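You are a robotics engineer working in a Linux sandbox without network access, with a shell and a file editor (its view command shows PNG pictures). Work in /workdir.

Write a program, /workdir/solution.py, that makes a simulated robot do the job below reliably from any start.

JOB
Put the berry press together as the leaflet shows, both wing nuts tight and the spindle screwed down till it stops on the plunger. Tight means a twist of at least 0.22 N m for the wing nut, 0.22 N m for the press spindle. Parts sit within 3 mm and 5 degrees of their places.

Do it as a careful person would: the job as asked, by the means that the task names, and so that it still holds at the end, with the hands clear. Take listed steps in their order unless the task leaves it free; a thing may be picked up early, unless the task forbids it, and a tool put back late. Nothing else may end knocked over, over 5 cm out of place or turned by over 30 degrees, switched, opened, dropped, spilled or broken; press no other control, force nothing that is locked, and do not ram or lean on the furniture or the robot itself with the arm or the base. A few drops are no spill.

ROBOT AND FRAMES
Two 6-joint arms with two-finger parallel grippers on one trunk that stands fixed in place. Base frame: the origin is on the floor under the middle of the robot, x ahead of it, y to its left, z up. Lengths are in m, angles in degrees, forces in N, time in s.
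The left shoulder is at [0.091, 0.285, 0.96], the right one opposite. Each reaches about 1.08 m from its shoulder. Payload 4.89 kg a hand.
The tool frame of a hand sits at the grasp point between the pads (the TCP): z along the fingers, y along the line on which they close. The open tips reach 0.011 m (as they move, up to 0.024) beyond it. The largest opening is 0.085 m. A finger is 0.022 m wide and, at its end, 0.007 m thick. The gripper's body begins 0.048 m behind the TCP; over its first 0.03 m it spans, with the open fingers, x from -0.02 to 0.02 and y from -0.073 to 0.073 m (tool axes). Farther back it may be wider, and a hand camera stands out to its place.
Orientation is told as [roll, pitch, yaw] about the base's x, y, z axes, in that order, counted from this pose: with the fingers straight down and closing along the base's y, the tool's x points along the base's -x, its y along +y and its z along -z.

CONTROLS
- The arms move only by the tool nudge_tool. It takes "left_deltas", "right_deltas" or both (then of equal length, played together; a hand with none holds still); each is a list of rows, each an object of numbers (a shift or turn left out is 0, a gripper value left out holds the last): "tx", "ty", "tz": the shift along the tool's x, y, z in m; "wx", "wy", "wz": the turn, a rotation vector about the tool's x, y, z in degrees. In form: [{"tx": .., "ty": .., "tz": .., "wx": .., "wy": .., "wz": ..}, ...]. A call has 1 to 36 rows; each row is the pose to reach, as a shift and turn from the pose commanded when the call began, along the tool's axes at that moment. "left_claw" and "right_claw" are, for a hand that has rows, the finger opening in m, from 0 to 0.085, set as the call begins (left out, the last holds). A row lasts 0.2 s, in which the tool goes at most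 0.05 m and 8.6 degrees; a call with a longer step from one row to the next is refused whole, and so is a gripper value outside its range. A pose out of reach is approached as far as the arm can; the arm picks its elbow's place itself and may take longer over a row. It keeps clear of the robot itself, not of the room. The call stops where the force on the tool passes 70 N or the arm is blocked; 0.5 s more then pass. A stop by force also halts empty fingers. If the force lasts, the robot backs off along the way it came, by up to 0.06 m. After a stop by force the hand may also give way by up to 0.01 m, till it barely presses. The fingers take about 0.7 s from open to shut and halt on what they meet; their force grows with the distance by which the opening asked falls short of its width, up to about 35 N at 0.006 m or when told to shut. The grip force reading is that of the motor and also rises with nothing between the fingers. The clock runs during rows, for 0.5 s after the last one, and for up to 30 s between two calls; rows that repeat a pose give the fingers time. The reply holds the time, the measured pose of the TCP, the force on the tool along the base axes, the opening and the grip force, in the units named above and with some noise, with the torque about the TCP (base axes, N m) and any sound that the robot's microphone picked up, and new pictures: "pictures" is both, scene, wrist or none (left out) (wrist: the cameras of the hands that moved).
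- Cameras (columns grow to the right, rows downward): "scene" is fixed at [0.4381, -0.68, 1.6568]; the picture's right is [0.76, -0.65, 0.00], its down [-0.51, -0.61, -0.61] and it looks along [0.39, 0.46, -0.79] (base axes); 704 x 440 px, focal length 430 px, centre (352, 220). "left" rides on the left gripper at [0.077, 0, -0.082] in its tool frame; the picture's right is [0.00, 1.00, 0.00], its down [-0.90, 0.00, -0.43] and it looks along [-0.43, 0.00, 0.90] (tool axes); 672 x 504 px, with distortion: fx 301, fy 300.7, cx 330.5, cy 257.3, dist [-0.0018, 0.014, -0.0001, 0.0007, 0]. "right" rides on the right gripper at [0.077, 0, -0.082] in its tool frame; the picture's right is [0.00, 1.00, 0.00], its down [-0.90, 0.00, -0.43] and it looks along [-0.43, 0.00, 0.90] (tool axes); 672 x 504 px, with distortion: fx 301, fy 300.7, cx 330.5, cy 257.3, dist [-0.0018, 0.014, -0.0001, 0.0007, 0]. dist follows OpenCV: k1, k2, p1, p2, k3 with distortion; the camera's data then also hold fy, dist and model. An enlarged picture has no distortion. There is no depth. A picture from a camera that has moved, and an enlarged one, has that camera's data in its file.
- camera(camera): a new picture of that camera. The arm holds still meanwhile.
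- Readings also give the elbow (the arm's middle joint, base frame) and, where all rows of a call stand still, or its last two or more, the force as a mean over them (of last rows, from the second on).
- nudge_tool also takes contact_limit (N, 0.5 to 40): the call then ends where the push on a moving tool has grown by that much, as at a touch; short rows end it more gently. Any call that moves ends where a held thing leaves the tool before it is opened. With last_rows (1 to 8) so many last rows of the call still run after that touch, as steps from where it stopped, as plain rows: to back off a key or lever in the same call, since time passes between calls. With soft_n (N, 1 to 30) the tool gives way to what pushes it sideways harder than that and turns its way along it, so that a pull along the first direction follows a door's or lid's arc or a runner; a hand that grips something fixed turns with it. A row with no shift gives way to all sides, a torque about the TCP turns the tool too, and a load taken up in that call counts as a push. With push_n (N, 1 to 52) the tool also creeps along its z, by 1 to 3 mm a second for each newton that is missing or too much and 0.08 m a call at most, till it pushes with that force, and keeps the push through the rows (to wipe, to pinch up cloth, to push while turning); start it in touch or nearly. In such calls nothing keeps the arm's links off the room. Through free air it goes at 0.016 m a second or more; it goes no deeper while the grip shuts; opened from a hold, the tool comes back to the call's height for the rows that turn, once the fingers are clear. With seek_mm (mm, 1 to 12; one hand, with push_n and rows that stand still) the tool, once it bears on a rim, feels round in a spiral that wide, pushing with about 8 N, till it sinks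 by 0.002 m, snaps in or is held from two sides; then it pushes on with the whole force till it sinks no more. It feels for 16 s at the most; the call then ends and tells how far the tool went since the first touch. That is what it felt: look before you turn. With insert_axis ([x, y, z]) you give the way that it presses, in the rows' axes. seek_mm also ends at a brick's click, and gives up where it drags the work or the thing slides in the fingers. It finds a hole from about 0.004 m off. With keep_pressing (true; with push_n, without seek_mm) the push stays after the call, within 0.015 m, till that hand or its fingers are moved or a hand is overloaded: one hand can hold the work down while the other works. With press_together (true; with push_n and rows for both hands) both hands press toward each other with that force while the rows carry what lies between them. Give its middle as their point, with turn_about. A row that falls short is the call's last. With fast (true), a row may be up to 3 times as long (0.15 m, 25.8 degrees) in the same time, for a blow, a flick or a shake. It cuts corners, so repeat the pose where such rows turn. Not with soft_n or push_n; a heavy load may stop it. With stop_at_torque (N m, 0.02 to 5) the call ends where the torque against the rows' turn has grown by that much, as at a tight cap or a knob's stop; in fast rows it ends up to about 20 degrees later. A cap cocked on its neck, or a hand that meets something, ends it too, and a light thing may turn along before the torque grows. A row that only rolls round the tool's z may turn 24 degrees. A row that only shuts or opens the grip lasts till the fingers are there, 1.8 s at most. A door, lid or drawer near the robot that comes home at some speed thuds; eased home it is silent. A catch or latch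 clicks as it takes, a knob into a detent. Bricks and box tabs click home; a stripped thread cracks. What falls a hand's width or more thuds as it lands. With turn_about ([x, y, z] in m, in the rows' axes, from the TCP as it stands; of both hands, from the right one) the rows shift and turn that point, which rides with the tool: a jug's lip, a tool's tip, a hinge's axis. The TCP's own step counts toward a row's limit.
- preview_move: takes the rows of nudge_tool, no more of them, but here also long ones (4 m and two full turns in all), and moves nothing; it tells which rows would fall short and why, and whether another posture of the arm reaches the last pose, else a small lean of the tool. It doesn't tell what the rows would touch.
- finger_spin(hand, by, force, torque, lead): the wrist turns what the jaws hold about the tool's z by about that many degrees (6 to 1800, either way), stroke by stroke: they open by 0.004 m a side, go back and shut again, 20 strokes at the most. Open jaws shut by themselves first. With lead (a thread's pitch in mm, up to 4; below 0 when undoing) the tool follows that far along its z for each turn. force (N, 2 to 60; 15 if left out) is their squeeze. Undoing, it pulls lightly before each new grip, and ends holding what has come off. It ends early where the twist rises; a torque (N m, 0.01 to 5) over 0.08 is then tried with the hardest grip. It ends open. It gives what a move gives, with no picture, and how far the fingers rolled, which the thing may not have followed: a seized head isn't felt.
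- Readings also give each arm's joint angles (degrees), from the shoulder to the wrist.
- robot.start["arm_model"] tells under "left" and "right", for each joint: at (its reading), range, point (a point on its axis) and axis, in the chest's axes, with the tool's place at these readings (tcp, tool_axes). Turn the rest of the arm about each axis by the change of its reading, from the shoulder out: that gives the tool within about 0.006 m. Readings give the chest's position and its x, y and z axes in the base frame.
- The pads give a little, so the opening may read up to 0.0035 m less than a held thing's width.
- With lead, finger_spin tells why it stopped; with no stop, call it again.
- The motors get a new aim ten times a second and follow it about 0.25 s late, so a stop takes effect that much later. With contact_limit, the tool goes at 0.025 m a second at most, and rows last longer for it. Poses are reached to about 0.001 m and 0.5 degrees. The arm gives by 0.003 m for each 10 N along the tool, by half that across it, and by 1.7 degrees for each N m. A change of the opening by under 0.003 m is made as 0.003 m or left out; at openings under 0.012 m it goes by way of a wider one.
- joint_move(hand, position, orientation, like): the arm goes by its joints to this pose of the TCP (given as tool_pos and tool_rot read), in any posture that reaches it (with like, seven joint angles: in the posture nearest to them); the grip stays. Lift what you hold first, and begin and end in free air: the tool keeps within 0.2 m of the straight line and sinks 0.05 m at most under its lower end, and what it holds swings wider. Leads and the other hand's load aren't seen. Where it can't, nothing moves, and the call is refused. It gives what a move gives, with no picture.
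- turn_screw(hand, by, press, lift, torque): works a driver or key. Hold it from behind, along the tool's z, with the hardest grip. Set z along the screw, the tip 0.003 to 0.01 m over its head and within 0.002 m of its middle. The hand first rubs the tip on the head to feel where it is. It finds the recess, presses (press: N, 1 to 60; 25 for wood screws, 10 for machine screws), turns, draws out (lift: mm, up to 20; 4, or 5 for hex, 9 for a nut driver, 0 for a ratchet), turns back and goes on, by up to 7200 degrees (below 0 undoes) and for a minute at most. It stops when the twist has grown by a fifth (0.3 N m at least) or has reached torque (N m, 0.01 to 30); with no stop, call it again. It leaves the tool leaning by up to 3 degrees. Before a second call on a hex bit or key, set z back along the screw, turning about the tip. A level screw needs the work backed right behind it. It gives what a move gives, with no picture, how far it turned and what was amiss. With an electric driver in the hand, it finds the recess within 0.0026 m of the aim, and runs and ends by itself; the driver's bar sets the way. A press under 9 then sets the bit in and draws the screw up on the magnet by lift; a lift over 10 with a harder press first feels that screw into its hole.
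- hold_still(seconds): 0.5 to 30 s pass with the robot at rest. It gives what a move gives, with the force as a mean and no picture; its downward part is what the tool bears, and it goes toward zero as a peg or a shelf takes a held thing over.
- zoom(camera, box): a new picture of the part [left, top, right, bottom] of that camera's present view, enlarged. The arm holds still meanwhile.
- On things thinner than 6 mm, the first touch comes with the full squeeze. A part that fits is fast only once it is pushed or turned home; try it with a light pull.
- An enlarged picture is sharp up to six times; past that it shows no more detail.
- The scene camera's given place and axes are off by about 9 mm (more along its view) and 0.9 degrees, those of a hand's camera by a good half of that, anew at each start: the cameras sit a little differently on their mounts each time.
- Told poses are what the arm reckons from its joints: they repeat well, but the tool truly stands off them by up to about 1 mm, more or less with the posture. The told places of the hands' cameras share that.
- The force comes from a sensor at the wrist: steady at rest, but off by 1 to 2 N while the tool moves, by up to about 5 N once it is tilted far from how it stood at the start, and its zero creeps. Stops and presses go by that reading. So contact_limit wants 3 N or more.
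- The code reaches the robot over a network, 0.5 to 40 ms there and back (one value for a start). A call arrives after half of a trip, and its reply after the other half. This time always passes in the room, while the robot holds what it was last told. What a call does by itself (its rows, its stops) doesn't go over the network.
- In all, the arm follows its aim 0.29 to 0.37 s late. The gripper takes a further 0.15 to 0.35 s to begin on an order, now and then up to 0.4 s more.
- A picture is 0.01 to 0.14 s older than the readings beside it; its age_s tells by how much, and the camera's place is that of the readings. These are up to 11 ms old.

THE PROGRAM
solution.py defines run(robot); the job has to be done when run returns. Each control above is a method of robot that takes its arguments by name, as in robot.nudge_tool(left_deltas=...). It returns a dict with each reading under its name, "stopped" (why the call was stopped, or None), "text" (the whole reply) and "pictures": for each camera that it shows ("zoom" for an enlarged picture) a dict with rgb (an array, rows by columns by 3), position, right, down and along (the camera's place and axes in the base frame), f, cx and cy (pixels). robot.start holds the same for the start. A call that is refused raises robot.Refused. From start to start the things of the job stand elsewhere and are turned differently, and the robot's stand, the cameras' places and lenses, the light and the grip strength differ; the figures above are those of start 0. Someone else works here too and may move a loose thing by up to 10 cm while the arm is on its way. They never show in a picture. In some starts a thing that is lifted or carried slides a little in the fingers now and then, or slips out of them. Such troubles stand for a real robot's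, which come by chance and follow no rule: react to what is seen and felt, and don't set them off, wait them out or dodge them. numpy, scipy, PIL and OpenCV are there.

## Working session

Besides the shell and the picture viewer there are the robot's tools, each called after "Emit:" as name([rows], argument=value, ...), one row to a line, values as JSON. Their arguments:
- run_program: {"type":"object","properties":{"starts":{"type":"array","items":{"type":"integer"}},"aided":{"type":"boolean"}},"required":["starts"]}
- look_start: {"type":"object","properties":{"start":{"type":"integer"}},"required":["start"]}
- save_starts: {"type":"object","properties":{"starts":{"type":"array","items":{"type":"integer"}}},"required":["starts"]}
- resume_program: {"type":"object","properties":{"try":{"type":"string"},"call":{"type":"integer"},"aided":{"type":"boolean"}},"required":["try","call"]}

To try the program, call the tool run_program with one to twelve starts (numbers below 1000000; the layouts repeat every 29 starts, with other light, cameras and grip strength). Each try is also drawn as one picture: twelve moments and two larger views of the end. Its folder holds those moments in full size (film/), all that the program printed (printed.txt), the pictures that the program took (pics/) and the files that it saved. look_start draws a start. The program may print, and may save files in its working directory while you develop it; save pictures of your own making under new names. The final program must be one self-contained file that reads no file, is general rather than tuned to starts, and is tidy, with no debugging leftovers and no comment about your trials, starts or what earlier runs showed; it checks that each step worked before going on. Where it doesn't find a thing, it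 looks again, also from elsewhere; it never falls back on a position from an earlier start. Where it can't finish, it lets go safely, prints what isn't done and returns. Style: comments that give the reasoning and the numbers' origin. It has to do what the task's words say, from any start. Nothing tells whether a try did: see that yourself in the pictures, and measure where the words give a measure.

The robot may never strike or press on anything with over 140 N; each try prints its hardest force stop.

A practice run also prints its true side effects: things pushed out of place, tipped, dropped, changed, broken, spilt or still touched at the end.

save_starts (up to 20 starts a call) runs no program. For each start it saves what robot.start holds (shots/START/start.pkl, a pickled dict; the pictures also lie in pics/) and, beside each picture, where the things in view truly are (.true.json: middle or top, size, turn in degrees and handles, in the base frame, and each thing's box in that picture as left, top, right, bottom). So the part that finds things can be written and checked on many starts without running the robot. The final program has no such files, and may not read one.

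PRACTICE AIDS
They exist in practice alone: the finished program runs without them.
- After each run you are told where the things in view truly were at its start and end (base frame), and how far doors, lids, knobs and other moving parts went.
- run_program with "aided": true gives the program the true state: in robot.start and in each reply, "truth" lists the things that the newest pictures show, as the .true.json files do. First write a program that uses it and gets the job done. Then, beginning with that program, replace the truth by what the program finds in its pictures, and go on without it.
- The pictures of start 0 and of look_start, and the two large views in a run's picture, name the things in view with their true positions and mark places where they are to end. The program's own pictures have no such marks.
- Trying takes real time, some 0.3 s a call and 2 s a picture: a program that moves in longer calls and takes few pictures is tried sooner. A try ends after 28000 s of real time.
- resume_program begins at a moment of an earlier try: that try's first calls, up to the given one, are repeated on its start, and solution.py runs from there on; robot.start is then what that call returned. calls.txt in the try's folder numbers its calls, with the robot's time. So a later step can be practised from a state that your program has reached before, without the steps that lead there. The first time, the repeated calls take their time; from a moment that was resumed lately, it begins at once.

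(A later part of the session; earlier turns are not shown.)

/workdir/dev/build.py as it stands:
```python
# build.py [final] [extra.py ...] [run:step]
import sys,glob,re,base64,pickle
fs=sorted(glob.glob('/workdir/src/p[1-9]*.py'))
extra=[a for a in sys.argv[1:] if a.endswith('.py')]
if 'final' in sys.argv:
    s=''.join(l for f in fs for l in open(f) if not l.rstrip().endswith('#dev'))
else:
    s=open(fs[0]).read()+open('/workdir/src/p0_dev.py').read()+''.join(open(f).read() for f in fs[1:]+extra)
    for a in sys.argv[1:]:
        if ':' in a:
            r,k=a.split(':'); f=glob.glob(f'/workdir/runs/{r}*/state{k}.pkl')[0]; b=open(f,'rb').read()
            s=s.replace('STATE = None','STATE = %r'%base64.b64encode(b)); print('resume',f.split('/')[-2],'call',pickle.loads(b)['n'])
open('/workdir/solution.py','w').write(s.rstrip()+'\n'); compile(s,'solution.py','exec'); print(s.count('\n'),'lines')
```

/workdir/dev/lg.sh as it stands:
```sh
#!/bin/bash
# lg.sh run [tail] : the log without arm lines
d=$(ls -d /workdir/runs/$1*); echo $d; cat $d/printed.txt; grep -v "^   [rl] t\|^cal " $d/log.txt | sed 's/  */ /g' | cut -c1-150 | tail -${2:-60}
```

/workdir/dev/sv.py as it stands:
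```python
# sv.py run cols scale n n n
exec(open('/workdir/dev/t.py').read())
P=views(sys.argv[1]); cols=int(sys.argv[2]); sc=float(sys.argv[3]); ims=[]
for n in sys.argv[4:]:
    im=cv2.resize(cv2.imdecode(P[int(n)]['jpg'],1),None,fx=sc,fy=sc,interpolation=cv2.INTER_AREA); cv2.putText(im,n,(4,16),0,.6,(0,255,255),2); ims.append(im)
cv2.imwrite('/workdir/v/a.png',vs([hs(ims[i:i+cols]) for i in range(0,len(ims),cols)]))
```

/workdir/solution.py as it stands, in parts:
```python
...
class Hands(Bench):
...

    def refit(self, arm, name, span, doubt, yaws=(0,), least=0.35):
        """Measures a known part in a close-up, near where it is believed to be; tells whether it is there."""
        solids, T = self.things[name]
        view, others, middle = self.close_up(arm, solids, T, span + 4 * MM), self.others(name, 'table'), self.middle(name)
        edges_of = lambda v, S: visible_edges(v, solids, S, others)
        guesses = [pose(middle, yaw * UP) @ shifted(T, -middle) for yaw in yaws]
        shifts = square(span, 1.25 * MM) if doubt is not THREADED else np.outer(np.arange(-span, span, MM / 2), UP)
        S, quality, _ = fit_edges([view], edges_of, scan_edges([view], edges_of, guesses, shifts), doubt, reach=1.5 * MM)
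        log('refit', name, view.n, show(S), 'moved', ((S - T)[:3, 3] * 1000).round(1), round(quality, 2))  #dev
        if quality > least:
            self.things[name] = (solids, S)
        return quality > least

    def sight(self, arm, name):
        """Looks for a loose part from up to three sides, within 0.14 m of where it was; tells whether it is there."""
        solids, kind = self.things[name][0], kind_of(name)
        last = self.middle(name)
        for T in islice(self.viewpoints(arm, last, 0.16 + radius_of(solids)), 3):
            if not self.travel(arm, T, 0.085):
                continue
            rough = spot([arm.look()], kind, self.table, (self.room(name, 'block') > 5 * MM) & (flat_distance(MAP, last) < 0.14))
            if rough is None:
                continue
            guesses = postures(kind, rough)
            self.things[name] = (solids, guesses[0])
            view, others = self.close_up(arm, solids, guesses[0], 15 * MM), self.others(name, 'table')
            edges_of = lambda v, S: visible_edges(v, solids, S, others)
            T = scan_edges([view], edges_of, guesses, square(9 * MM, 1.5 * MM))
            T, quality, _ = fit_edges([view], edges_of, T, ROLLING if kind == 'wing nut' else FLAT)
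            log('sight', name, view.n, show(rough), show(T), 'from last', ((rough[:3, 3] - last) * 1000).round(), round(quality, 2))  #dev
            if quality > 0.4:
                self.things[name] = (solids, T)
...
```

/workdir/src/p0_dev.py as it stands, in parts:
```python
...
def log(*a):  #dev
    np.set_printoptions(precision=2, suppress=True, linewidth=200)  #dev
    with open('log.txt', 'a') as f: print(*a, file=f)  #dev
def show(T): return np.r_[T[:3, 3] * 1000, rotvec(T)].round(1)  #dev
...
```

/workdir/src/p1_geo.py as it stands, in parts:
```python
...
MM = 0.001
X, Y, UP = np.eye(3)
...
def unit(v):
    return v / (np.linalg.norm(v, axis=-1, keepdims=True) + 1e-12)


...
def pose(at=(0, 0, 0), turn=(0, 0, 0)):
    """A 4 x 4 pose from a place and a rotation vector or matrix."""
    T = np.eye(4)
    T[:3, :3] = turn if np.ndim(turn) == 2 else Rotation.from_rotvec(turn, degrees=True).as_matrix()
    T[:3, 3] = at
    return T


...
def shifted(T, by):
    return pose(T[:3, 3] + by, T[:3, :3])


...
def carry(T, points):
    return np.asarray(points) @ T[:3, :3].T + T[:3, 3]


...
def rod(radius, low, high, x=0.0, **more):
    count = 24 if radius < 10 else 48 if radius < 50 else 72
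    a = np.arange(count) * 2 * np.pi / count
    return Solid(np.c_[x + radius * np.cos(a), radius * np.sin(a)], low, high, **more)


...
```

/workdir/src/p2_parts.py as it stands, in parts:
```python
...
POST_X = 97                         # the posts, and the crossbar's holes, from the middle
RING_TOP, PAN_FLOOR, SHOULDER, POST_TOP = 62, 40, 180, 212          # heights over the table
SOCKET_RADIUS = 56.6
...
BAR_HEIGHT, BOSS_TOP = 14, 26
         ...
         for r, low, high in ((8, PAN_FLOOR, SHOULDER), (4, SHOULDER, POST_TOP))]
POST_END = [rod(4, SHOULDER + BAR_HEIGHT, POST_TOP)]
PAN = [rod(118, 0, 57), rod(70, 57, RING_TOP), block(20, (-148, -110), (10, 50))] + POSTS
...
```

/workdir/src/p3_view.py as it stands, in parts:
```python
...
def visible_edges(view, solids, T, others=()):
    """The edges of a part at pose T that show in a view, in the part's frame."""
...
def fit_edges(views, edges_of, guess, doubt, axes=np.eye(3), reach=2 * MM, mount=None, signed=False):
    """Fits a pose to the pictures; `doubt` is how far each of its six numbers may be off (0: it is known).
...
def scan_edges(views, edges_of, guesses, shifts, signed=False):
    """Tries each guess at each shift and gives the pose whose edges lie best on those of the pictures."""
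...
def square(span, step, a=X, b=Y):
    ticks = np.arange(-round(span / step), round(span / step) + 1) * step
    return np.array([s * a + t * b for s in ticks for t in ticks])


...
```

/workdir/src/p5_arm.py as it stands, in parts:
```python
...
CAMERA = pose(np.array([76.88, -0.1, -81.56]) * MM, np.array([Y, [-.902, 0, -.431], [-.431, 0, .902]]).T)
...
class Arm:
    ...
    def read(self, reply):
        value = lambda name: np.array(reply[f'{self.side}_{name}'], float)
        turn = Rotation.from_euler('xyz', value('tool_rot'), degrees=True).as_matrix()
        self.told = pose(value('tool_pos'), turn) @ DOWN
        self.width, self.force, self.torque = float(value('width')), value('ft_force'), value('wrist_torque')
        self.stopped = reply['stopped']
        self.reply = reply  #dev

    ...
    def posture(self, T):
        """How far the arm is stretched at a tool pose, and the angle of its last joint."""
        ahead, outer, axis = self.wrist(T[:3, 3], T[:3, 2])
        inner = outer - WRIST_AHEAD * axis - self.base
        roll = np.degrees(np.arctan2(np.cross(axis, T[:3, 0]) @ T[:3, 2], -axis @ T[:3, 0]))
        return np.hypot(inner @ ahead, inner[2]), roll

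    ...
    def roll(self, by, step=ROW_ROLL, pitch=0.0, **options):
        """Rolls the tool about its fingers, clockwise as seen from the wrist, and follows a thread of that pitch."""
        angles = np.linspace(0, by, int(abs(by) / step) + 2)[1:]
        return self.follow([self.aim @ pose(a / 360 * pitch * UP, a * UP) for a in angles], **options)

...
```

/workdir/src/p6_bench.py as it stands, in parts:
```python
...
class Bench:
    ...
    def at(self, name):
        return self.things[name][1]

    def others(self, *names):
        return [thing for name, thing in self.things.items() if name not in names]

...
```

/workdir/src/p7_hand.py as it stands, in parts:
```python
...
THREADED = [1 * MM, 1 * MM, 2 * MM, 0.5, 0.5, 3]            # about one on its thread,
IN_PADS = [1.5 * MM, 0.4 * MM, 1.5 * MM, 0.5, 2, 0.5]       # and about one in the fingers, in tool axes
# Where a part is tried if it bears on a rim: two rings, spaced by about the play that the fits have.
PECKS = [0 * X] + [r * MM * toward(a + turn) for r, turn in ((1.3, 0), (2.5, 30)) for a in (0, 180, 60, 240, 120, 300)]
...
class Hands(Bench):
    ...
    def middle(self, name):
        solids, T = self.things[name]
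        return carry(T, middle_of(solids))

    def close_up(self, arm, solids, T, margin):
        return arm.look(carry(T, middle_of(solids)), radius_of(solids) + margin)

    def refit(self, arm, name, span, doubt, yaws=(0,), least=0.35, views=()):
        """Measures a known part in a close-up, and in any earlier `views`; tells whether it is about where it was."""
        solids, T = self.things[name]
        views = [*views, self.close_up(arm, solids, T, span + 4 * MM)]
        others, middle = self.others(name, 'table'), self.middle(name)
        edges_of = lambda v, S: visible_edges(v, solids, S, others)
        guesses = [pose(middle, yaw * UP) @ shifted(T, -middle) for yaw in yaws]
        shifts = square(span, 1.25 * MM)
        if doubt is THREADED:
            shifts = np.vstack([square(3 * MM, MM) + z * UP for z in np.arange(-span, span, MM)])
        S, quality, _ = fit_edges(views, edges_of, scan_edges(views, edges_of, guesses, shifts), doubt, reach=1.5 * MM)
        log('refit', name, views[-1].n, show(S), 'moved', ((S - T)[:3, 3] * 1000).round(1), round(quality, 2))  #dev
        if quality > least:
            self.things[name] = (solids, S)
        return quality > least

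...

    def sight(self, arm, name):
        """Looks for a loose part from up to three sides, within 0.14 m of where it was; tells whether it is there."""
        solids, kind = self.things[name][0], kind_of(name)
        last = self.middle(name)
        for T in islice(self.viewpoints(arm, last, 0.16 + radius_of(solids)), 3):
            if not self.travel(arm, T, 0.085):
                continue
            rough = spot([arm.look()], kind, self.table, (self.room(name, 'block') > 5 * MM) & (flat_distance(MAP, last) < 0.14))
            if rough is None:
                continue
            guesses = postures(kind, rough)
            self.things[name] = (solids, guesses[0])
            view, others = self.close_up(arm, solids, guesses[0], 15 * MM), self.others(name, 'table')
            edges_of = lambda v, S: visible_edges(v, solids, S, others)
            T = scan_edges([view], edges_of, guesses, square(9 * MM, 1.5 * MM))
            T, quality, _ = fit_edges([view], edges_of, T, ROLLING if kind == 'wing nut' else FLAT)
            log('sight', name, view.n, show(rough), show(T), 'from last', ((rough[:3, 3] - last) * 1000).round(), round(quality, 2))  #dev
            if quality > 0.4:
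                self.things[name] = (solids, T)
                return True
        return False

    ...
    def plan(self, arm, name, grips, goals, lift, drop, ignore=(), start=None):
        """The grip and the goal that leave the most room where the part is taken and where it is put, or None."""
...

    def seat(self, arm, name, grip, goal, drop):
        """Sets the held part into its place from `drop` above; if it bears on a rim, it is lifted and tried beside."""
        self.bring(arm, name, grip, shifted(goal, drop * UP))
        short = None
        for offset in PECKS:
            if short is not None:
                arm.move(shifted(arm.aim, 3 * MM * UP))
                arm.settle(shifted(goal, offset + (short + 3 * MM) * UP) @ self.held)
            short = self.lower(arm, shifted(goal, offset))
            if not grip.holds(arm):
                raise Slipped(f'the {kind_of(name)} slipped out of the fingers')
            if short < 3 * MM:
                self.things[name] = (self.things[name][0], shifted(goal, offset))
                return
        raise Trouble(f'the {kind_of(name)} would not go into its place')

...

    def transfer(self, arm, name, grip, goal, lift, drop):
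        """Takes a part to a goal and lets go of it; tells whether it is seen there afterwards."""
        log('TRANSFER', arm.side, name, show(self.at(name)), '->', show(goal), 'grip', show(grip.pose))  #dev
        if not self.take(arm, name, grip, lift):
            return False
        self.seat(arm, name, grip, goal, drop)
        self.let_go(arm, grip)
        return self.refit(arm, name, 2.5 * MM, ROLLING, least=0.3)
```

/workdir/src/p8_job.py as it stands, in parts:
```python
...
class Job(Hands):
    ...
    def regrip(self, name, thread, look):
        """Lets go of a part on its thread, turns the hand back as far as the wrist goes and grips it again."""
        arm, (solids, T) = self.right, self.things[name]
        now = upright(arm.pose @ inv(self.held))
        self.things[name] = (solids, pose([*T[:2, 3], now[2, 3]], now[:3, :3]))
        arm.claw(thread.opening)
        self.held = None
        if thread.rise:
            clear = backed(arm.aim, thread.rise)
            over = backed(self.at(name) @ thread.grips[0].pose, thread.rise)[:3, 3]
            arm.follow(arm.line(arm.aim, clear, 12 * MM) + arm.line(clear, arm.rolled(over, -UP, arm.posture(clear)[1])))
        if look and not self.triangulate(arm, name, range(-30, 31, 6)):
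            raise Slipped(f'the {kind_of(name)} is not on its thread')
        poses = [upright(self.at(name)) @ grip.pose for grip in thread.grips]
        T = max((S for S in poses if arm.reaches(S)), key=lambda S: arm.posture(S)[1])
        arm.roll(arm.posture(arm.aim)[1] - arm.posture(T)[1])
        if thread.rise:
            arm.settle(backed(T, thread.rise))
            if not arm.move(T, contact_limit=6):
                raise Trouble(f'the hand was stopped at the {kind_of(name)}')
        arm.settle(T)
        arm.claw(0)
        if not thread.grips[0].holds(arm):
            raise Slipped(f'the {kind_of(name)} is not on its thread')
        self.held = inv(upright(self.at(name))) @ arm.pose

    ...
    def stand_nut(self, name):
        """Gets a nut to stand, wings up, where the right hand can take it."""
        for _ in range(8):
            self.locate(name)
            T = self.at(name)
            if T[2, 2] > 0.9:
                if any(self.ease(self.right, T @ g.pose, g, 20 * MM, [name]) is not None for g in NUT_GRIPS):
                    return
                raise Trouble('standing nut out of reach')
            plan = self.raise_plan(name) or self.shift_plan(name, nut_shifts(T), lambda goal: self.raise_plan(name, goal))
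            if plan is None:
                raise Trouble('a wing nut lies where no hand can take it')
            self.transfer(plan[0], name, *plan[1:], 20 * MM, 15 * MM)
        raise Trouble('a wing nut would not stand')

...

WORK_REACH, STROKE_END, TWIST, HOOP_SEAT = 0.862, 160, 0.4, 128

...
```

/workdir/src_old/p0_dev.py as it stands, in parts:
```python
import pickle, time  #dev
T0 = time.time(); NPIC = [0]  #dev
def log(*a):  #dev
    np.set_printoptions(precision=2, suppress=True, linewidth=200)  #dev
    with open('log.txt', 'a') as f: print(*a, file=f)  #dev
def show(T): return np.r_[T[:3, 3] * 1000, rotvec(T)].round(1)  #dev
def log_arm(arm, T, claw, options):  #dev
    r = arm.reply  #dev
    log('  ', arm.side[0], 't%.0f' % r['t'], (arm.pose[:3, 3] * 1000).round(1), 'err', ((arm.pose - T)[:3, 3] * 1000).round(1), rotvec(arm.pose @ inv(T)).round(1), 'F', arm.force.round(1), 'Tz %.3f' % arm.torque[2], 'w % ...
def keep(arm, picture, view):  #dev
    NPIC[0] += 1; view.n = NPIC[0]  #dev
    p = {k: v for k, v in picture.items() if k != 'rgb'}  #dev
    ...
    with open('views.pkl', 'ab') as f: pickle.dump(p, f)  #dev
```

```bash
cd /workdir; cat > dev/ed.py <<'E'
def sub(f,a,b,n=1):
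    f='/workdir/src/'+f if '/' not in f else f
    import glob; f=glob.glob(f+'*')[0]
    s=open(f).read(); assert s.count(a)>=1,(f,a); open(f,'w').write(s.replace(a,b,n))
def between(f,a,b,new):
    import glob; f=glob.glob('/workdir/src/'+f+'*')[0]
    s=open(f).read(); i=s.index(a); j=s.index(b,i) if b else len(s); open(f,'w').write(s[:i]+new+s[j:])
E
python - <<'E'
exec(open('/workdir/dev/ed.py').read())
sub('p2',"62, 40, 180, 212","62, 40, 180, 209")
sub('p2',"POST_END = [rod(4, SHOULDER + BAR_HEIGHT, POST_TOP)]","POST_END = [rod(4, SHOULDER + BAR_HEIGHT, POST_TOP - 1.5), rod(4, POST_TOP - 1.5, POST_TOP, taper=0.75)]")
sub('p7',"others, middle = self.others(name, 'table'), self.middle(name)","others, middle = self.others(name, 'table', *PART_OF.get(name, ())), self.middle(name)")
sub('p7',"# Where a part is tried","PART_OF = {'post': ('pan', 'crossbar')}                     # these models overlap it, but don't hide it\n# Where a part is tried")
E
python dev/build.py 019:6
```

```text
resume 019_start22 call 365
1592 lines
```

Emit:
resume_program(try="019_start22", call=365)

```text
start 22: the program ran to its end; ended at 1164 s after 406 calls; force stops 0; side effects: press nut is still touched; picture: runs/022_start22/film.png
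truly, at the start (base frame, m): press pan middle [0.748, -0.17, 0.846], turned 107.0 degrees; oak stave middle [0.7, 0.2, 0.798], turned -90.0 degrees; oak stave middle [0.7, 0.162, 0.798], turned -90.0 degrees; oak stave middle [0.7, 0.124, 0.798], turned -90.0 degrees; oak stave middle [0.7, 0.086, 0.798], turned -90.0 degrees; oak stave middle [0.7, 0.048, 0.798], turned -90.0 degrees; oak stave middle [0.7, 0.01, 0.798], turned -90.0 degrees; oak stave middle [0.82, 0.2, 0.798], turned -90.0 degrees; oak stave middle [0.82, 0.162, 0.798], turned -90.0 degrees; oak stave middle [0.82, 0.124, 0.798], turned -90.0 degrees; oak stave middle [0.82, 0.086, 0.798], turned -90.0 degrees; oak stave middle [0.82, 0.048, 0.798], turned -90.0 degrees; oak stave middle [0.82, 0.01, 0.798], turned -90.0 degrees; wooden plunger middle [0.723, -0.658, 0.798], turned 34.0 degrees; top hoop middle [0.706, -0.424, 0.747], turned -97.0 degrees; crossbar middle [0.838, -0.523, 0.753], turned -101.0 degrees
truly, at the end (base frame, m): press pan middle [0.748, -0.17, 0.846], turned 107.0 degrees; oak stave middle [0.75, -0.228, 0.83], turned 107.0 degrees; oak stave middle [0.788, -0.157, 0.83], turned -163.0 degrees; oak stave middle [0.79, -0.186, 0.83], turned -13.0 degrees; top hoop middle [0.735, -0.174, 0.875], turned -50.0 degrees; crossbar middle [0.734, -0.175, 0.933], turned -73.0 degrees; wing nut middle [0.668, -0.385, 0.75], turned -168.0 degrees; press spindle middle [0.93, -0.5, 0.797], turned -90.0 degrees
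Gave up: the wing nut would not go into its place. Not done: the second wing nut, the spindle, clearing the hands
```

```bash
cd /workdir; dev/lg.sh 022 90 | head -75; f=$(ls runs/022*/log.txt); n=$(grep -n "STROKE 0 " $f | head -1 | cut -d: -f1); sed -n "$((n-12)),$((n+34))p" $f | cut -c1-150
```

```text
/workdir/runs/022_start22
Gave up: the wing nut would not go into its place. Not done: the second wing nut, the spindle, clearing the hands
 slid? [-0.6 0.1 0.4 0.1 2.1 -0.2] 0.61
short -0.3
refit wing nut 0 12 [638.7 281.3 738.9 0. 0. 61.3] moved [-1.3 1.3 -0.1] 0.67
sight wing nut 0 14 [638. 278. 739.1 0. 0. 0. ] [640. 280.1 739.2 0.4 0.1 60.6] from last [ -1. -3. -12.] 0.89
refit post 16 [705.1 -81.6 739.8 0.1 -0.1 106.8] moved [-0.8 0.2 0.7] 0.52
refit wing nut 0 17 [638.7 279.2 739.2 0.4 0.1 60. ] moved [-1.3 -0.9 0. ] 0.91
in hand wing nut 0 18 [0. 0.8 0.5 0.2 0.5 0. ] 0.92
in hand wing nut 0 19 [ 0.2 0.3 -0.1 0.1 0.3 -0. ] 0.88
short 0.7
refit wing nut 0 21 [704.6 -81.9 940.2 -0.1 -0. -0.2] moved [-0.5 -0.2 -1.5] 0.56
STROKE 0 over seat 7.2
STROKE 1 over seat 6.1
STROKE 2 over seat 5.4
STROKE 3 over seat 4.9
refit wing nut 0 23 [ 706.7 -82.2 936.8 -0.2 0.1 -142.4] moved [ 2.2 -0.3 -0.4] 0.6
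STROKE 4 over seat 3.7
refit wing nut 0 25 [706.8 -82.2 935.7 0.1 0. 37.6] moved [ 0.1 -0. -0.5] 0.59
STROKE 5 over seat 2.6
refit wing nut 0 27 [ 706.5 -82.2 935.8 -0.2 0.1 -143.3] moved [-0.3 0. 0.6] 0.6
STROKE 6 over seat 2.7
refit wing nut 0 29 [706.7 -82.1 934.9 0. 0. 36.8] moved [ 0.2 0. -0.1] 0.56
STROKE 7 over seat 1.9
refit wing nut 0 31 [ 706.4 -82. 934.7 -0.3 0.1 -143.4] moved [-0.3 0.2 0.5] 0.57
STROKE 8 over seat 1.6
STROKE 9 over seat 1.0
refit wing nut 0 33 [ 706.6 -82.2 932.8 -0. 0.1 -143.3] moved [ 0.2 -0.2 -0.5] 0.59
STROKE 10 over seat -0.2
refit wing nut 0 35 [ 704.2 -81.8 933. -0.3 -0. -168.7] moved [-2.4 0.5 0.3] 0.58
STROKE 11 over seat -0.0
twist [np.float64(-0.01), np.float64(-0.02), np.float64(-0.02), np.float64(-0.02), np.float64(-0.02)]
twist [np.float64(0.09), np.float64(0.09), np.float64(0.08), np.float64(0.08), np.float64(0.06)]
twist [np.float64(0.02), np.float64(0.03), np.float64(0.01), np.float64(0.0), np.float64(0.0)]
refit wing nut 0 37 [706.3 -81.6 932.6 -0. 0. 72. ] moved [ 2.1 0.2 -0. ] 0.62
STROKE 12 over seat -0.4
refit wing nut 0 39 [704.7 -81.7 932.7 -0. 0. -5.9] moved [-1.6 -0.1 0.4] 0.53
STROKE 13 over seat -0.3
twist [np.float64(0.01), np.float64(0.03), np.float64(0.0), np.float64(-0.01), np.float64(-0.05)]
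twist [np.float64(0.27), np.float64(0.17), np.float64(0.16), np.float64(0.18), np.float64(0.2)]
twist [np.float64(0.24), np.float64(0.22), np.float64(0.18), np.float64(0.21), np.float64(0.19)]
twist [np.float64(0.31), np.float64(0.25), np.float64(0.2), np.float64(0.16), np.float64(0.14)]
twist [np.float64(0.36), np.float64(0.3), np.float64(0.28), np.float64(0.21), np.float64(0.28)]
twist [np.float64(0.42), np.float64(0.32), np.float64(0.28), np.float64(0.21), np.float64(0.27)]
twist [np.float64(0.32), np.float64(0.37), np.float64(0.37), np.float64(0.36), np.float64(0.28)]
twist [np.float64(0.44), np.float64(0.32), np.float64(0.3), np.float64(0.27), np.float64(0.29)]
twist [np.float64(0.46), np.float64(0.35), np.float64(0.24), np.float64(0.28), np.float64(0.32)]
twist [np.float64(0.44), np.float64(0.36), np.float64(0.36), np.float64(0.33), np.float64(0.41)]
twist [np.float64(0.56), np.float64(0.37), np.float64(0.47), np.float64(0.39), np.float64(0.32)]
twist [np.float64(0.57), np.float64(0.58), np.float64(0.58), np.float64(0.52), np.float64(0.41)]
refit wing nut 0 41 [705. -82. 933.5 -0. 0. -35.4] moved [-0.9 0.2 0.6] 0.45
STEP 7 call 704 real 1071
sight wing nut 1 43 [750. 172. 739.1 0. 0. 0. ] [750.5 158.9 748.4 -23. 123.7 118.8] from last [ 0. -0. -9.] 0.64
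TRANSFER right wing nut 1 [750.5 158.9 748.4 -23. 123.7 118.8] -> [ 686.8 -389.6 748.4 52.4 -109.8 -113.5] grip [ -1.3 18.9 10.7 86.6 -12.2 -10.3]
refit wing nut 1 44 [752.8 159.2 748.4 -24.8 124.1 119.6] moved [2.4 0.3 0. ] 0.34
in hand wing nut 1 45 [-1. 0.1 -0.3 0. 2.3 -0. ] 0.26
 slid? [-10.1 0.5 5.3 -0.1 15.2 0.3] 0.35
in hand wing nut 1 46 [-1.2 0.1 0.1 -0.1 2.8 0.1] 0.17
 slid? [ -9.9 0.4 -9.1 -0.1 -14.7 -0. ] 0.32
short 13.8
short 13.6
short 13.9
short 13.9
short 14.1
short 13.9
short 14.2
short 13.9
short 13.8
short 14.0
short 14.0
short 14.0
short 13.8
GAVE UP Traceback (most recent call last):
 File "solution.py", line 1588, in run
 step()
   r t701 [705.4 -82.1 983.1] err [0.5 0.5 0.2] [-0.2 -0.1  0.2] F [ 0.3  0.2 -0.1] Tz -0.020 w 17.9    
   r t702 [704.3 -82.6 982.8] err [-0.6 -0.  -0.1] [ 0.1 -0.4 -0.2] F [0.3 0.1 0.2] Tz -0.020 w 17.9    
   r t703 [704.2 -82.5 968.6] err [-0.7  0.1  3.2] [ 0.1 -0.3 -0.2] F [0.1 0.  0.3] Tz -0.010 w 17.9  {'contact_limit': 9} stopped in row 2 (right han
short 0.7
   r t705 [704.2 -82.4 968.7] err [0.  0.1 0.1] [0. 0. 0.] F [ 0.1 -0.1  0.1] Tz -0.010 w 55.6 c56   
   r t707 [704.4 -82.4 968.7] err [0.2 0.1 0.1] [ 0.  -0.  -0.1] F [-0.2  0.1 -0.2] Tz -0.020 w 55.6    
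refit wing nut 0 21 [704.6 -81.9 940.2  -0.1  -0.   -0.2] moved [-0.5 -0.2 -1.5] 0.56
   r t709 [704.4 -82.4 968.8] err [0.1 0.  0.1] [-0.  -0.2  0. ] F [-0.2  0.5 -0.1] Tz -0.030 w 55.6    
   r t710 [704.4 -82.5 966.8] err [-0.1 -0.7 -0.3] [-0.2  0.   0.3] F [-0.1  0.2 -0.1] Tz 0.000 w 55.6    
   r t711 [704.6 -81.4 966.8] err [ 0.1  0.4 -0.3] [-0.2  0.   0.3] F [-0.1 -0.1 -0.1] Tz -0.020 w 55.6    
   r t712 [704.7 -81.5 966.9] err [ 0.2  0.3 -0.2] [ 0.2  0.3 -0.2] F [ 0.1  0.2 -0.2] Tz -0.010 w 55.6    
   r t714 [704.6 -82.5 967.9] err [-0.  -0.8  0.9] [ 0.   0.2 -0.1] F [ 0.1 -2.7 -0.4] Tz -0.020 w 17.9 c0   
STROKE 0 over seat 7.2
   r t723 [704.7 -82.9 966.8] err [ 0.1 -1.2  0.9] [-0.2  0.2 -0.1] F [-0.7 -3.4  2.3] Tz 0.000 w 17.9  {'stop_at_torque': 0.12}  
   r t725 [704.7 -82.9 966.8] err [ 0. -0.  0.] [ 0.1 -0.1 -0. ] F [ 0.2  0.  -0.2] Tz -0.010 w 55.6 c56   
   r t728 [704.6 -82.1 966.5] err [-0.1  0.8 -0.3] [ 0.2 -0.1  0.1] F [ 0.1  0.3 -0.4] Tz -0.030 w 55.6    
   r t729 [703.6 -81.  965.4] err [-0.9  0.8 -0.6] [ 0.   0.1 -0.1] F [ 0.2  0.2 -0.1] Tz -0.010 w 55.6    
   r t730 [705.3 -82.  966.4] err [ 0.8 -0.2  0.4] [ 0.4 -0.2 -0.1] F [-0.1  0.2 -0.2] Tz -0.020 w 55.6    
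   r t731 [705.3 -82.  966.5] err [ 0.8 -0.2  0.5] [ 0.  -0.5  0.4] F [ 0.2  0.2 -0.1] Tz -0.010 w 55.6    
   r t732 [705.3 -82.1 966.8] err [ 0.4 -0.2  0.5] [-0.2 -0.2  0.2] F [ 1.9 -1.5  0.7] Tz -0.030 w 17.9 c0   
STROKE 1 over seat 6.1
   r t738 [705.1 -82.3 966.1] err [ 0.2 -0.4  0.5] [-0.2 -0.2 -0.2] F [ 2.8 -2.7  0. ] Tz 0.030 w 17.9  {'stop_at_torque': 0.12}  
   r t739 [704.8 -82.  965.9] err [-0.2  0.1  0. ] [-0.  -0.  -0.1] F [ 0.3  0.1 -0.1] Tz -0.020 w 55.6 c56   
   r t742 [705.  -82.1 965.6] err [-0.   0.  -0.3] [-0.   0.3  0.1] F [0.1 0.2 0.2] Tz 0.000 w 55.6    
   r t743 [704.9 -82.1 965.6] err [ 0.4 -0.3  0.3] [-0.1  0.   0.1] F [0.3 0.3 0. ] Tz -0.010 w 55.6    
   r t744 [704.3 -81.2 965.5] err [-0.2  0.6  0.2] [-0.1  0.   0.1] F [0.4 0.5 0.1] Tz 0.000 w 55.6    
   r t745 [704.3 -81.2 965.5] err [-0.2  0.6  0.2] [-0.1  0.   0.1] F [ 0.6  0.1 -0.2] Tz 0.000 w 55.6    
   r t747 [705.1 -82.5 965.2] err [ 0.7 -1.  -0.2] [-0.1 -0.1  0. ] F [ 2.1 -1.9  0.2] Tz -0.020 w 17.9 c0   
STROKE 2 over seat 5.4
   r t752 [705.6 -82.2 964.7] err [ 1.2 -0.7 -0.1] [ 0.1 -0.  -0.2] F [ 5.3 -0.5 -0.1] Tz 0.050 w 17.9  {'stop_at_torque': 0.12}  
   r t754 [705.6 -82.2 964.7] err [ 0. -0. -0.] [-0.1  0.1 -0. ] F [ 0.1  0.2 -0.1] Tz 0.010 w 55.6 c56   
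   r t756 [704.3 -81.9 964.5] err [-1.3  0.3 -0.2] [0.2 0.1 0.3] F [ 0.4  0.2 -0.4] Tz -0.010 w 55.6    
   r t758 [704.2 -81.9 964.5] err [-0.3 -0.1 -0.3] [-0.2 -0.3 -0.3] F [ 0.3 -0.2 -0.1] Tz -0.020 w 55.6    
   r t759 [704.9 -81.1 964.5] err [ 0.4  0.7 -0.3] [ 0.1 -0.   0.1] F [ 0.3  0.  -0.4] Tz -0.010 w 55.6    
   r t760 [704.9 -82.2 965.4] err [ 0.4 -0.4  0.6] [ 0.1 -0.   0.1] F [ 0.3  0.5 -0.1] Tz -0.010 w 55.6    
   r t761 [705.1 -82.5 965.3] err [ 0.4 -0.5  0.2] [ 0.1 -0.   0. ] F [ 0.9 -0.7 -0.1] Tz -0.020 w 17.9 c0   
STROKE 3 over seat 4.9
   r t766 [705.6 -82.  964.5] err [0.9 0.  0. ] [-0.2 -0.1 -0.2] F [5.1 0.7 0. ] Tz 0.010 w 17.9  {'stop_at_torque': 0.12}  
   r t768 [705.7 -82.1 964.5] err [ 0.5 -0.1  0. ] [-0.   0.  -0.3] F [-0.1  0.4 -0.3] Tz -0.020 w 55.6 c56   
   r t770 [704.1 -81.7 964.7] err [-1.1  0.3  0.2] [ 0.2 -0.   0.1] F [ 0.4  0.  -0.4] Tz -0.020 w 55.6    
refit wing nut 0 23 [ 706.7  -82.2  936.8   -0.2    0.1 -142.4] moved [ 2.2 -0.3 -0.4] 0.6
   r t772 [704.5 -82.1 964.5] err [-0.2 -0.1 -0.1] [ 0.1  0.1 -0.1] F [-0.1 -0.7  0. ] Tz -0.020 w 55.6    
   r t774 [707.4 -82.4 963.4] err [ 0.7 -0.2 -0.3] [ 0.2  0.1 -0.1] F [-0.1  0.2 -0.1] Tz -0.010 w 55.6    
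   r t775 [707.3 -82.5 963.3] err [ 0.6 -0.3 -0.4] [-0.2 -0.3 -0.1] F [0.1 0.1 0.1] Tz -0.010 w 55.6    
   r t776 [706.5 -81.5 963.5] err [-0.2  0.7 -0.2] [-0.2 -0.3 -0.1] F [ 0.2  0.  -0.3] Tz -0.010 w 55.6    
   r t777 [706.5 -81.6 963.7] err [-0.1  0.3  0.1] [-0.1 -0.1  0. ] F [-0.1  0.1  0. ] Tz -0.010 w 17.9 c0   
STROKE 4 over seat 3.7
```

View /workdir/runs/022_start22/film.png

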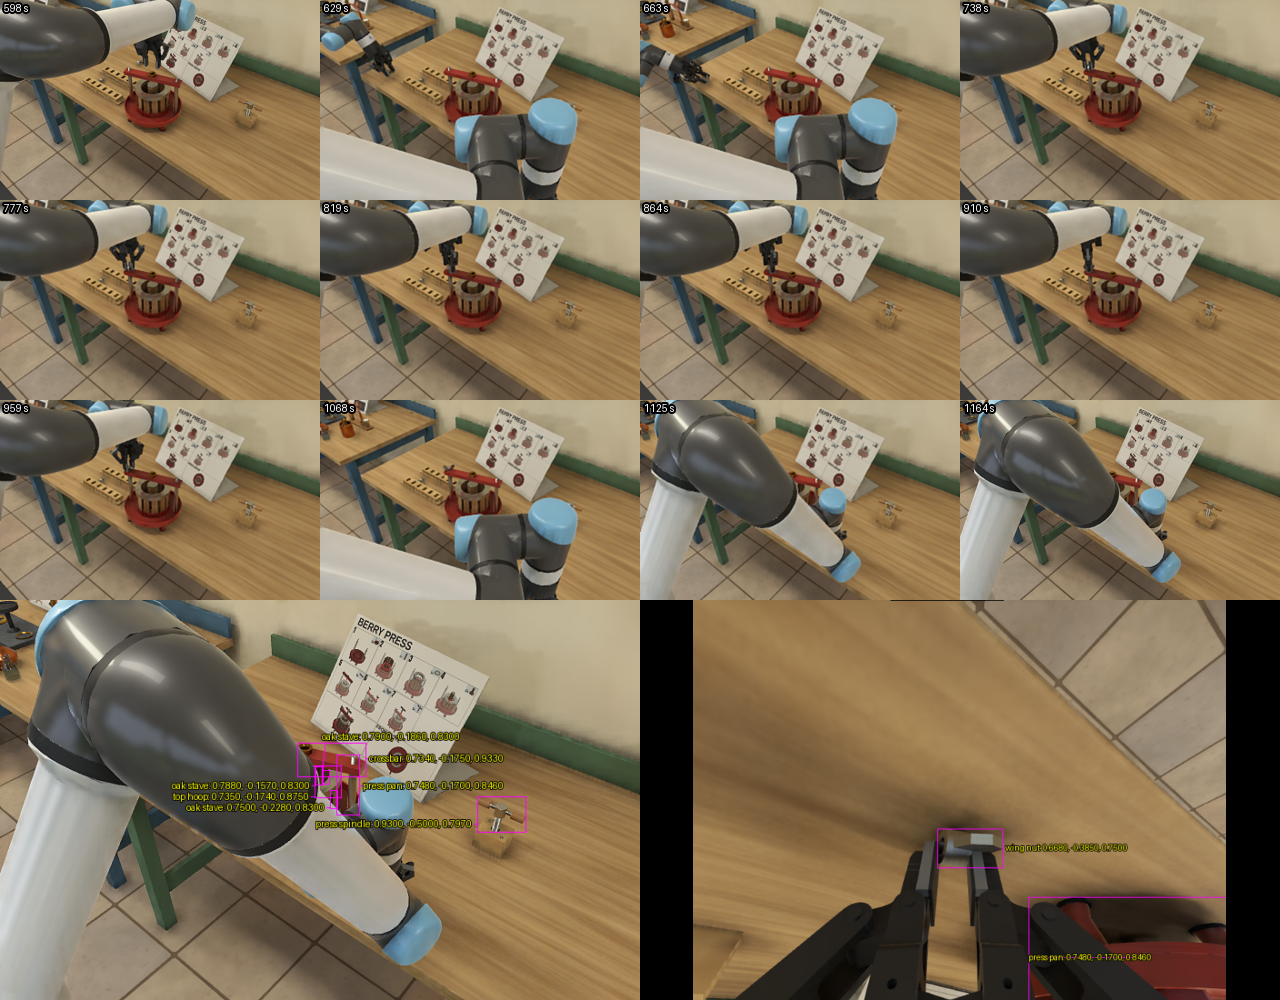

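```bash
cd /workdir; python dev/sv.py 022 3 .66 43 44 45 20 21 40; f=$(ls runs/022*/log.txt); n=$(grep -n "TRANSFER right wing nut 1" $f | head -1 | cut -d: -f1); sed -n "$((n)),$((n+9))p" $f | cut -c1-150
```

```text
TRANSFER right wing nut 1 [750.5 158.9 748.4 -23.  123.7 118.8] -> [ 686.8 -389.6  748.4   52.4 -109.8 -113.5] grip [ -1.3  18.9  10.7  86.6 -12.2 -10
   l t1081 [419.8 619.7 939.7] err [-0.2 -0.3 -0.2] [ 0.1  0.1 -0.1] F [-0.8  0.5  1.3] Tz 0.020 w 85.3    
   r t1092 [726.4 168.4 801.9] err [0.8 0.1 0.9] [ 0.1 -0.3 -0.1] F [ 0.3  1.6 -0.2] Tz -0.130 w 31.2 c32   
refit wing nut 1 44 [752.8 159.2 748.4 -24.8 124.1 119.6] moved [2.4 0.3 0. ] 0.34
   r t1093 [738.6 169.3 784.4] err [0.9 0.2 0.7] [-0.2  0.1 -0.1] F [ 0.2  1.5 -0.1] Tz -0.120 w 31.2    
   r t1095 [748.3 170.2 767.1] err [ 0.7 -0.1  0.7] [-0.2  0.1 -0.1] F [-0.1  2.3 -0.4] Tz -0.170 w 31.2  {'contact_limit': 6}  
   r t1096 [748.2 170.2 767.3] err [ 0.3 -0.1  0.6] [-0.1  0.  -0. ] F [-0.1  1.9  0. ] Tz -0.150 w 17.7 c0   
   r t1097 [748.2 170.5 786.9] err [0.3 0.2 0.2] [-0.1  0.  -0. ] F [ 0.1  1.7 -1. ] Tz -0.150 w 17.7    
in hand wing nut 1 45 [-1.   0.1 -0.3  0.   2.3 -0. ] 0.26
   slid? [-10.1   0.5   5.3  -0.1  15.2   0.3] 0.35
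```

View /workdir/v/a.png

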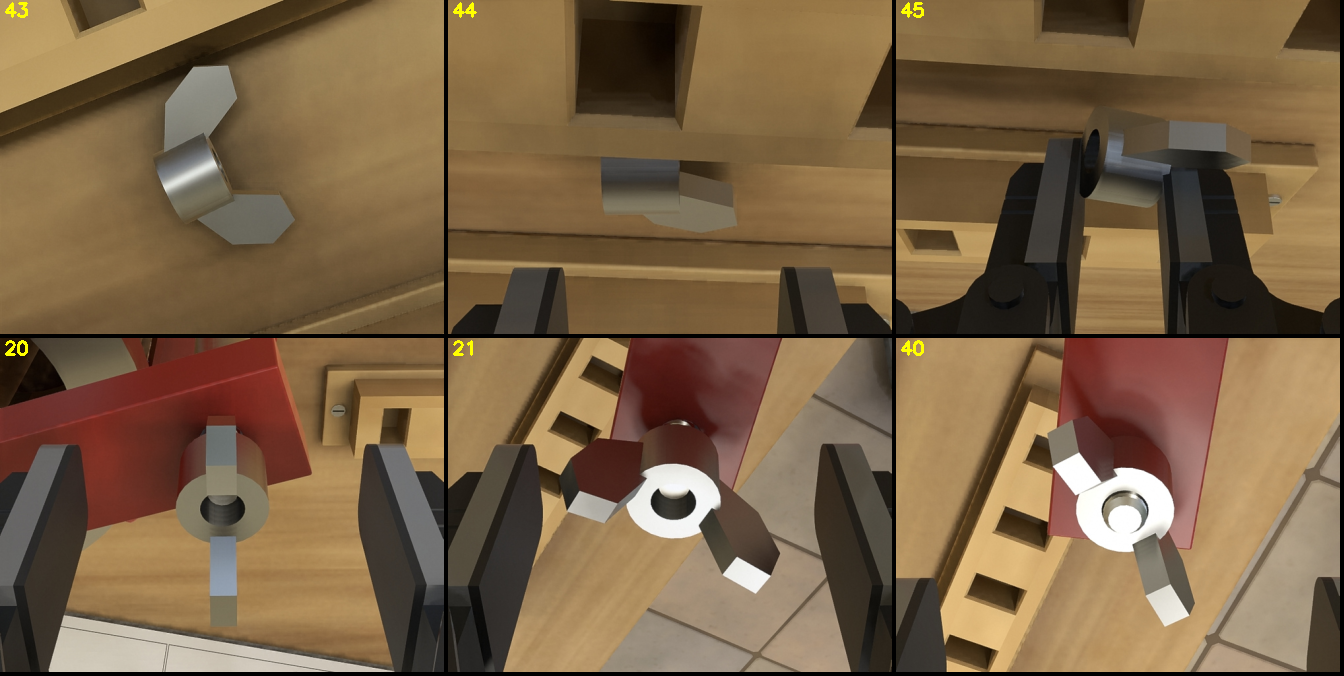

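```bash
cd /workdir; python - <<'E'
exec(open('/workdir/dev/ed.py').read())
between('p7',"    def refit(","    def sight(",'''    def refit(self, arm, name, span, doubt, yaws=(0,), least=0.35):
        """Measures a known part in a close-up, near where it is believed to be; tells whether it is there."""
        solids, T = self.things[name]
        view, middle = self.close_up(arm, solids, T, span + 4 * MM), self.middle(name)
        others = self.others(name, 'table', *PART_OF.get(name, ()))
        edges_of = lambda v, S: visible_edges(v, solids, S, others)
        guesses = [pose(middle, yaw * UP) @ shifted(T, -middle) for yaw in yaws]
        shifts = square(span, 1.25 * MM)
        S, quality, _ = fit_edges([view], edges_of, scan_edges([view], edges_of, guesses, shifts), doubt, reach=1.5 * MM)
        log('refit', name, view.n, show(S), 'moved', ((S - T)[:3, 3] * 1000).round(1), round(quality, 2))  #dev
        if quality > least:
            self.things[name] = (solids, S)
        return quality > least

    def triangulate(self, arm, name, yaws=(0,)):
        """Measures a part under the upright hand from two sides: it lies where the two lines of sight cross."""
        weights, pulls = [], []
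        for again in (False, True):
            if again:
                arm.roll(-120 if arm.posture(arm.aim)[1] < 40 else 120)
            if not self.refit(arm, name, 4 * MM, THREADED, yaws):
                return False
            sight = unit(self.middle(name) - carry(arm.pose, CAMERA[:3, 3]))
            weights.append(np.eye(3) - np.outer(sight, sight))
            pulls.append(weights[-1] @ self.middle(name))
        crossing = np.linalg.solve(sum(weights), sum(pulls))
        self.things[name] = (self.things[name][0], shifted(self.at(name), crossing - self.middle(name)))
        log('   crossing', show(self.at(name)))  #dev
        return True

''')
sub('p7',"def seat(self, arm, name, grip, goal, drop):","def seat(self, arm, name, grip, goal, drop, snug=True):")
sub('p7',"            if short < 3 * MM:\n","            if short < 3 * MM or not snug:\n")
sub('p7',"def transfer(self, arm, name, grip, goal, lift, drop):","def transfer(self, arm, name, grip, goal, lift, drop, snug=True):")
sub('p7',"        self.seat(arm, name, grip, goal, drop)\n        self.let_go","        self.seat(arm, name, grip, goal, drop, snug)\n        self.let_go")
sub('p8',"self.transfer(plan[0], name, *plan[1:], 20 * MM, 15 * MM)","self.transfer(plan[0], name, *plan[1:], 35 * MM, 25 * MM, snug=False)")
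sub('p8',"0.862, 160, 0.4, 128","0.862, 160, 0.36, 128")
sub('p8',"[*T[:2, 3], now[2, 3]], now[:3, :3]))","[*T[:2, 3], now[2, 3]], now[:3, :3]))")
sub('p8',"not self.triangulate(arm, name, range(-30, 31, 6))","not self.triangulate(arm, name, range(-36, 13, 6))")
E
python dev/build.py 022:7
```

```text
resume 022_start22 call 704
1600 lines
```

Emit:
resume_program(try="022_start22", call=704)

```text
start 22: the program ran to its end; ended at 1504 s after 285 calls; force stops 0; side effects: none; picture: runs/023_start22/film.png
truly, at the start (base frame, m): press pan middle [0.748, -0.17, 0.846], turned 107.0 degrees; oak stave middle [0.7, 0.2, 0.798], turned -90.0 degrees; oak stave middle [0.7, 0.162, 0.798], turned -90.0 degrees; oak stave middle [0.7, 0.124, 0.798], turned -90.0 degrees; oak stave middle [0.7, 0.086, 0.798], turned -90.0 degrees; oak stave middle [0.7, 0.048, 0.798], turned -90.0 degrees; oak stave middle [0.7, 0.01, 0.798], turned -90.0 degrees; oak stave middle [0.82, 0.2, 0.798], turned -90.0 degrees; oak stave middle [0.82, 0.162, 0.798], turned -90.0 degrees; oak stave middle [0.82, 0.124, 0.798], turned -90.0 degrees; oak stave middle [0.82, 0.086, 0.798], turned -90.0 degrees; oak stave middle [0.82, 0.048, 0.798], turned -90.0 degrees; oak stave middle [0.82, 0.01, 0.798], turned -90.0 degrees; wooden plunger middle [0.723, -0.658, 0.798], turned 34.0 degrees; top hoop middle [0.706, -0.424, 0.747], turned -97.0 degrees; crossbar middle [0.838, -0.523, 0.753], turned -101.0 degrees
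truly, at the end (base frame, m): press pan middle [0.748, -0.17, 0.846], turned 107.0 degrees; oak stave middle [0.722, -0.23, 0.83], turned -103.0 degrees; oak stave middle [0.68, -0.191, 0.83], turned -163.0 degrees; oak stave middle [0.679, -0.162, 0.83], turned -13.0 degrees; oak stave middle [0.692, -0.135, 0.83], turned -43.0 degrees; oak stave middle [0.75, -0.228, 0.83], turned 107.0 degrees; oak stave middle [0.747, -0.119, 0.83], turned -103.0 degrees; oak stave middle [0.788, -0.157, 0.83], turned -163.0 degrees; oak stave middle [0.79, -0.186, 0.83], turned -13.0 degrees; oak stave middle [0.776, -0.212, 0.83], turned -43.0 degrees; oak stave middle [0.695, -0.216, 0.83], turned -133.0 degrees; wooden plunger middle [0.735, -0.174, 0.838], turned 81.0 degrees; top hoop middle [0.735, -0.174, 0.875], turned -50.0 degrees; crossbar middle [0.734, -0.175, 0.933], turned -73.0 degrees; wing nut middle [0.705, -0.081, 0.948], turned -36.0 degrees; wing nut middle [0.762, -0.267, 0.948], turned -33.0 degrees
Gave up: the spindle is not on its thread. Not done: the spindle, clearing the hands
```

```bash
cd /workdir; dev/lg.sh 023 150 | grep -v "^refit wing nut 1\|^twist\|File\|~~~" | cut -c1-130; f=$(ls runs/023*/log.txt); n=$(grep -n "sight spindle" $f | head -1 | cut -d: -f1); sed -n "$((n)),\$p" $f | grep "^   r" | cut -c1-150
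```

```text
/workdir/runs/023_start22
Gave up: the spindle is not on its thread. Not done: the spindle, clearing the hands
STEP 7 call 704 real 1110
sight wing nut 1 2 [748. 174. 739.1 0. 0. 0. ] [750.1 159.4 748.4 -23.1 122.8 119.7] from last [-2. 2. -9.] 0.64
TRANSFER right wing nut 1 [750.1 159.4 748.4 -23.1 122.8 119.7] -> [ 686.8 -389.5 748.4 52.3 -108.8 -114.3] grip [ -1.2 18.7 11. 8
in hand wing nut 1 4 [ 0.2 -0.1 -0.3 -0. -0.2 0. ] 0.23
 slid? [-10.3 0.1 9.8 -0. 15.4 -0.1] 0.33
in hand wing nut 1 5 [ 0.1 0.1 0.2 -0. -1.5 -0.1] 0.18
 slid? [ -9.9 0.2 -7. -0.1 -17.2 0.2] 0.32
short 8.7
sight wing nut 1 8 [ 664. -384. 739.1 0. 0. 0. ] [ 666.9 -397.2 748.2 -9. -116.5 -111.5] from last [-16. -4. -9.] 0.73
TRANSFER right wing nut 1 [ 666.9 -397.2 748.2 -9. -116.5 -111.5] -> [ 687.4 -409.2 748.2 19.6 -105.1 -92.4] grip [ 1.6 15. 13.7 7
in hand wing nut 1 10 [ 0.3 0.6 -0.2 -0.4 -0.8 0.1] 0.37
 slid? [-5.9 0.8 8.5 -0.5 -5.2 -0.3] 0.31
in hand wing nut 1 11 [-1. 0.7 1.6 -0.1 -0.9 0.9] 0.66
short -1.3
sight wing nut 1 14 [ 678. -398. 739.1 0. 0. 0. ] [ 686.8 -409.3 748.1 18.3 -104.5 -93.5] from last [-1. 3. -9.] 0.7
TRANSFER right wing nut 1 [ 686.8 -409.3 748.1 18.3 -104.5 -93.5] -> [ 680. -420. 739.1 0. 0. 90. ] grip [ 4.9 15.1 21.3 110.6 80.
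in hand wing nut 1 16 [ 0.4 0.6 0. -0.1 -1.2 -0.4] 0.72
in hand wing nut 1 17 [ 0.4 0.1 0.1 0. 0.7 -0.2] 0.82
short 0.4
sight wing nut 1 20 [ 680. -424. 739.1 0. 0. 0. ] [ 679.1 -420.7 738.8 0.2 0.1 87.6] from last [ 1. -3. -11.] 0.82
refit post 21 [ 762.4 -267.6 740.9 -0.1 0.1 106.5] moved [1.1 0.2 1.8] 0.84
refit post 22 [ 762.2 -267.9 741.6 -0.1 -0.1 106.4] moved [-0.2 -0.2 0.7] 0.79
 crossing [ 762.7 -267.3 740.5 -0.1 -0.1 106.4]
in hand wing nut 1 24 [-0.2 0.6 0.1 0.1 0.4 -0. ] 0.89
in hand wing nut 1 25 [-0.2 -0.1 0.3 0.2 0.4 -0. ] 0.9
short 0.6
 crossing [ 762.1 -267.4 940.9 -0.2 -0.2 -0.6]
STROKE 0 over seat 7.8
 crossing [ 762.6 -267.6 940.4 -0.7 0.2 -158.5]
STROKE 1 over seat 7.4
STROKE 2 over seat 6.7
STROKE 3 over seat 6.2
 crossing [ 762.7 -267.8 938.4 0.2 0.4 20.9]
STROKE 4 over seat 5.3
STROKE 5 over seat 4.8
STROKE 6 over seat 4.1
STROKE 7 over seat 3.8
 crossing [ 762.8 -267.6 935.9 0.3 0.5 21.8]
STROKE 8 over seat 2.8
STROKE 9 over seat 1.9
STROKE 10 over seat 1.2
STROKE 11 over seat 0.6
 crossing [ 762.5 -267.7 933.4 0.3 0.5 21.2]
STROKE 12 over seat 0.3
 crossing [ 762.1 -267.4 933.4 -0.3 -0.2 5.1]
STROKE 13 over seat 0.3
 crossing [ 762.4 -267.4 933.2 -0.3 0.2 -33.3]
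STEP 8 call 967 real 1892
refit crossbar 40 [ 734.3 -176. 916.4 0.7 -0.6 106.7] moved [ 1.1 -1.1 -1.4] 0.72
refit crossbar 41 [ 733.4 -176.3 917.5 0. -0.5 106.6] moved [-0.9 -0.3 1.1] 0.76
 crossing [ 733.9 -176. 916.9 0. -0.5 106.6]
sight spindle 43 [ 932. -496. 739.1 0. 0. 0. ] [ 929.4 -500.7 747.5 0. 0. 89.5] from last [ 6. 6. -57.] 0.73
refit spindle 44 [ 929.6 -501.3 747.3 0. 0. 89.5] moved [ 0.2 -0.6 -0.2] 0.7
in hand spindle 45 [-0. -0.4 -0.5 0.2 0.4 0. ] 0.75
in hand spindle 46 [ 0.6 0.2 -0.6 0. 1. -0.1] 0.7
short -2.8
refit spindle 47 [ 732.3 -174.7 934.8 -0. -0.1 -0.1] moved [-1.6 1.2 0.5] 0.22
GAVE UP Traceback (most recent call last):
 step()
 self.screw('spindle', SPINDLE_THREAD)
 self.regrip(name, thread, look=not calm or stroke % 4 == 0)
 raise Slipped(f'the {kind_of(name)} is not on its thread')
<run_path>.Slipped: the spindle is not on its thread

   r t1484 [ 929.3 -501.   891.8] err [-0.1 -0.3  0.6] [0.1 0.2 0.2] F [ 0.2  0.2 -0.6] Tz 0.010 w 38.0 c38   
   r t1485 [ 929.6 -501.8  871.6] err [ 0.  -0.5  0.7] [0.1 0.2 0.1] F [0.4 0.4 0.3] Tz 0.030 w 38.0    
   r t1487 [ 930.6 -501.   851.2] err [1.  0.3 0.3] [-0.3 -0.2  0.1] F [ 0.3  0.3 -0.7] Tz 0.000 w 38.0  {'contact_limit': 6}  
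   r t1488 [ 930.6 -500.9  851.3] err [0.5 0.2 0.2] [-0.2 -0.1  0.1] F [ 0.7 -0.1 -0.5] Tz 0.000 w 22.1 c0   
   r t1490 [ 929.7 -500.7  892.7] err [-0.4  0.4 -0.4] [-0.2  0.   0.1] F [ 0.8  0.1 -3.2] Tz -0.020 w 22.1    
   r t1498 [ 734.4 -176.2 1055.8] err [0.2 0.4 0.2] [ 0.1  0.  -0.2] F [ 0.2 -0.3 -2.3] Tz 0.020 w 22.1    
   r t1499 [ 735.  -177.3 1055.1] err [ 0.1 -0.6  0. ] [-0.  -0.2 -0.2] F [ 0.7  0.4 -2.7] Tz 0.020 w 22.1    
   r t1500 [ 735.  -177.2 1055. ] err [ 0.1 -0.5 -0.1] [-0.  -0.2 -0.2] F [ 0.5  0.3 -2.7] Tz 0.020 w 22.1    
   r t1502 [ 735.  -176.6 1037.3] err [ 0.1  0.1 -0.3] [-0.   0.   0.4] F [ 0.6  0.4 -2.3] Tz 0.010 w 22.1  {'contact_limit': 9}  
   r t1503 [ 735.  -176.6 1037.4] err [ 0.   0.1 -0. ] [-0.   0.   0.2] F [ 0.2  0.4 -0.4] Tz 0.000 w 38.0 c38   
   r t1504 [ 734.4 -175.6 1062.3] err [0.5 0.4 0.3] [0.2 0.  0.2] F [ 0.4  0.4 -1. ] Tz 0.000 w 38.0    
```

```bash
cd /workdir; python dev/sv.py 023 3 .66 45 46 47
```

```text
(no output)
```

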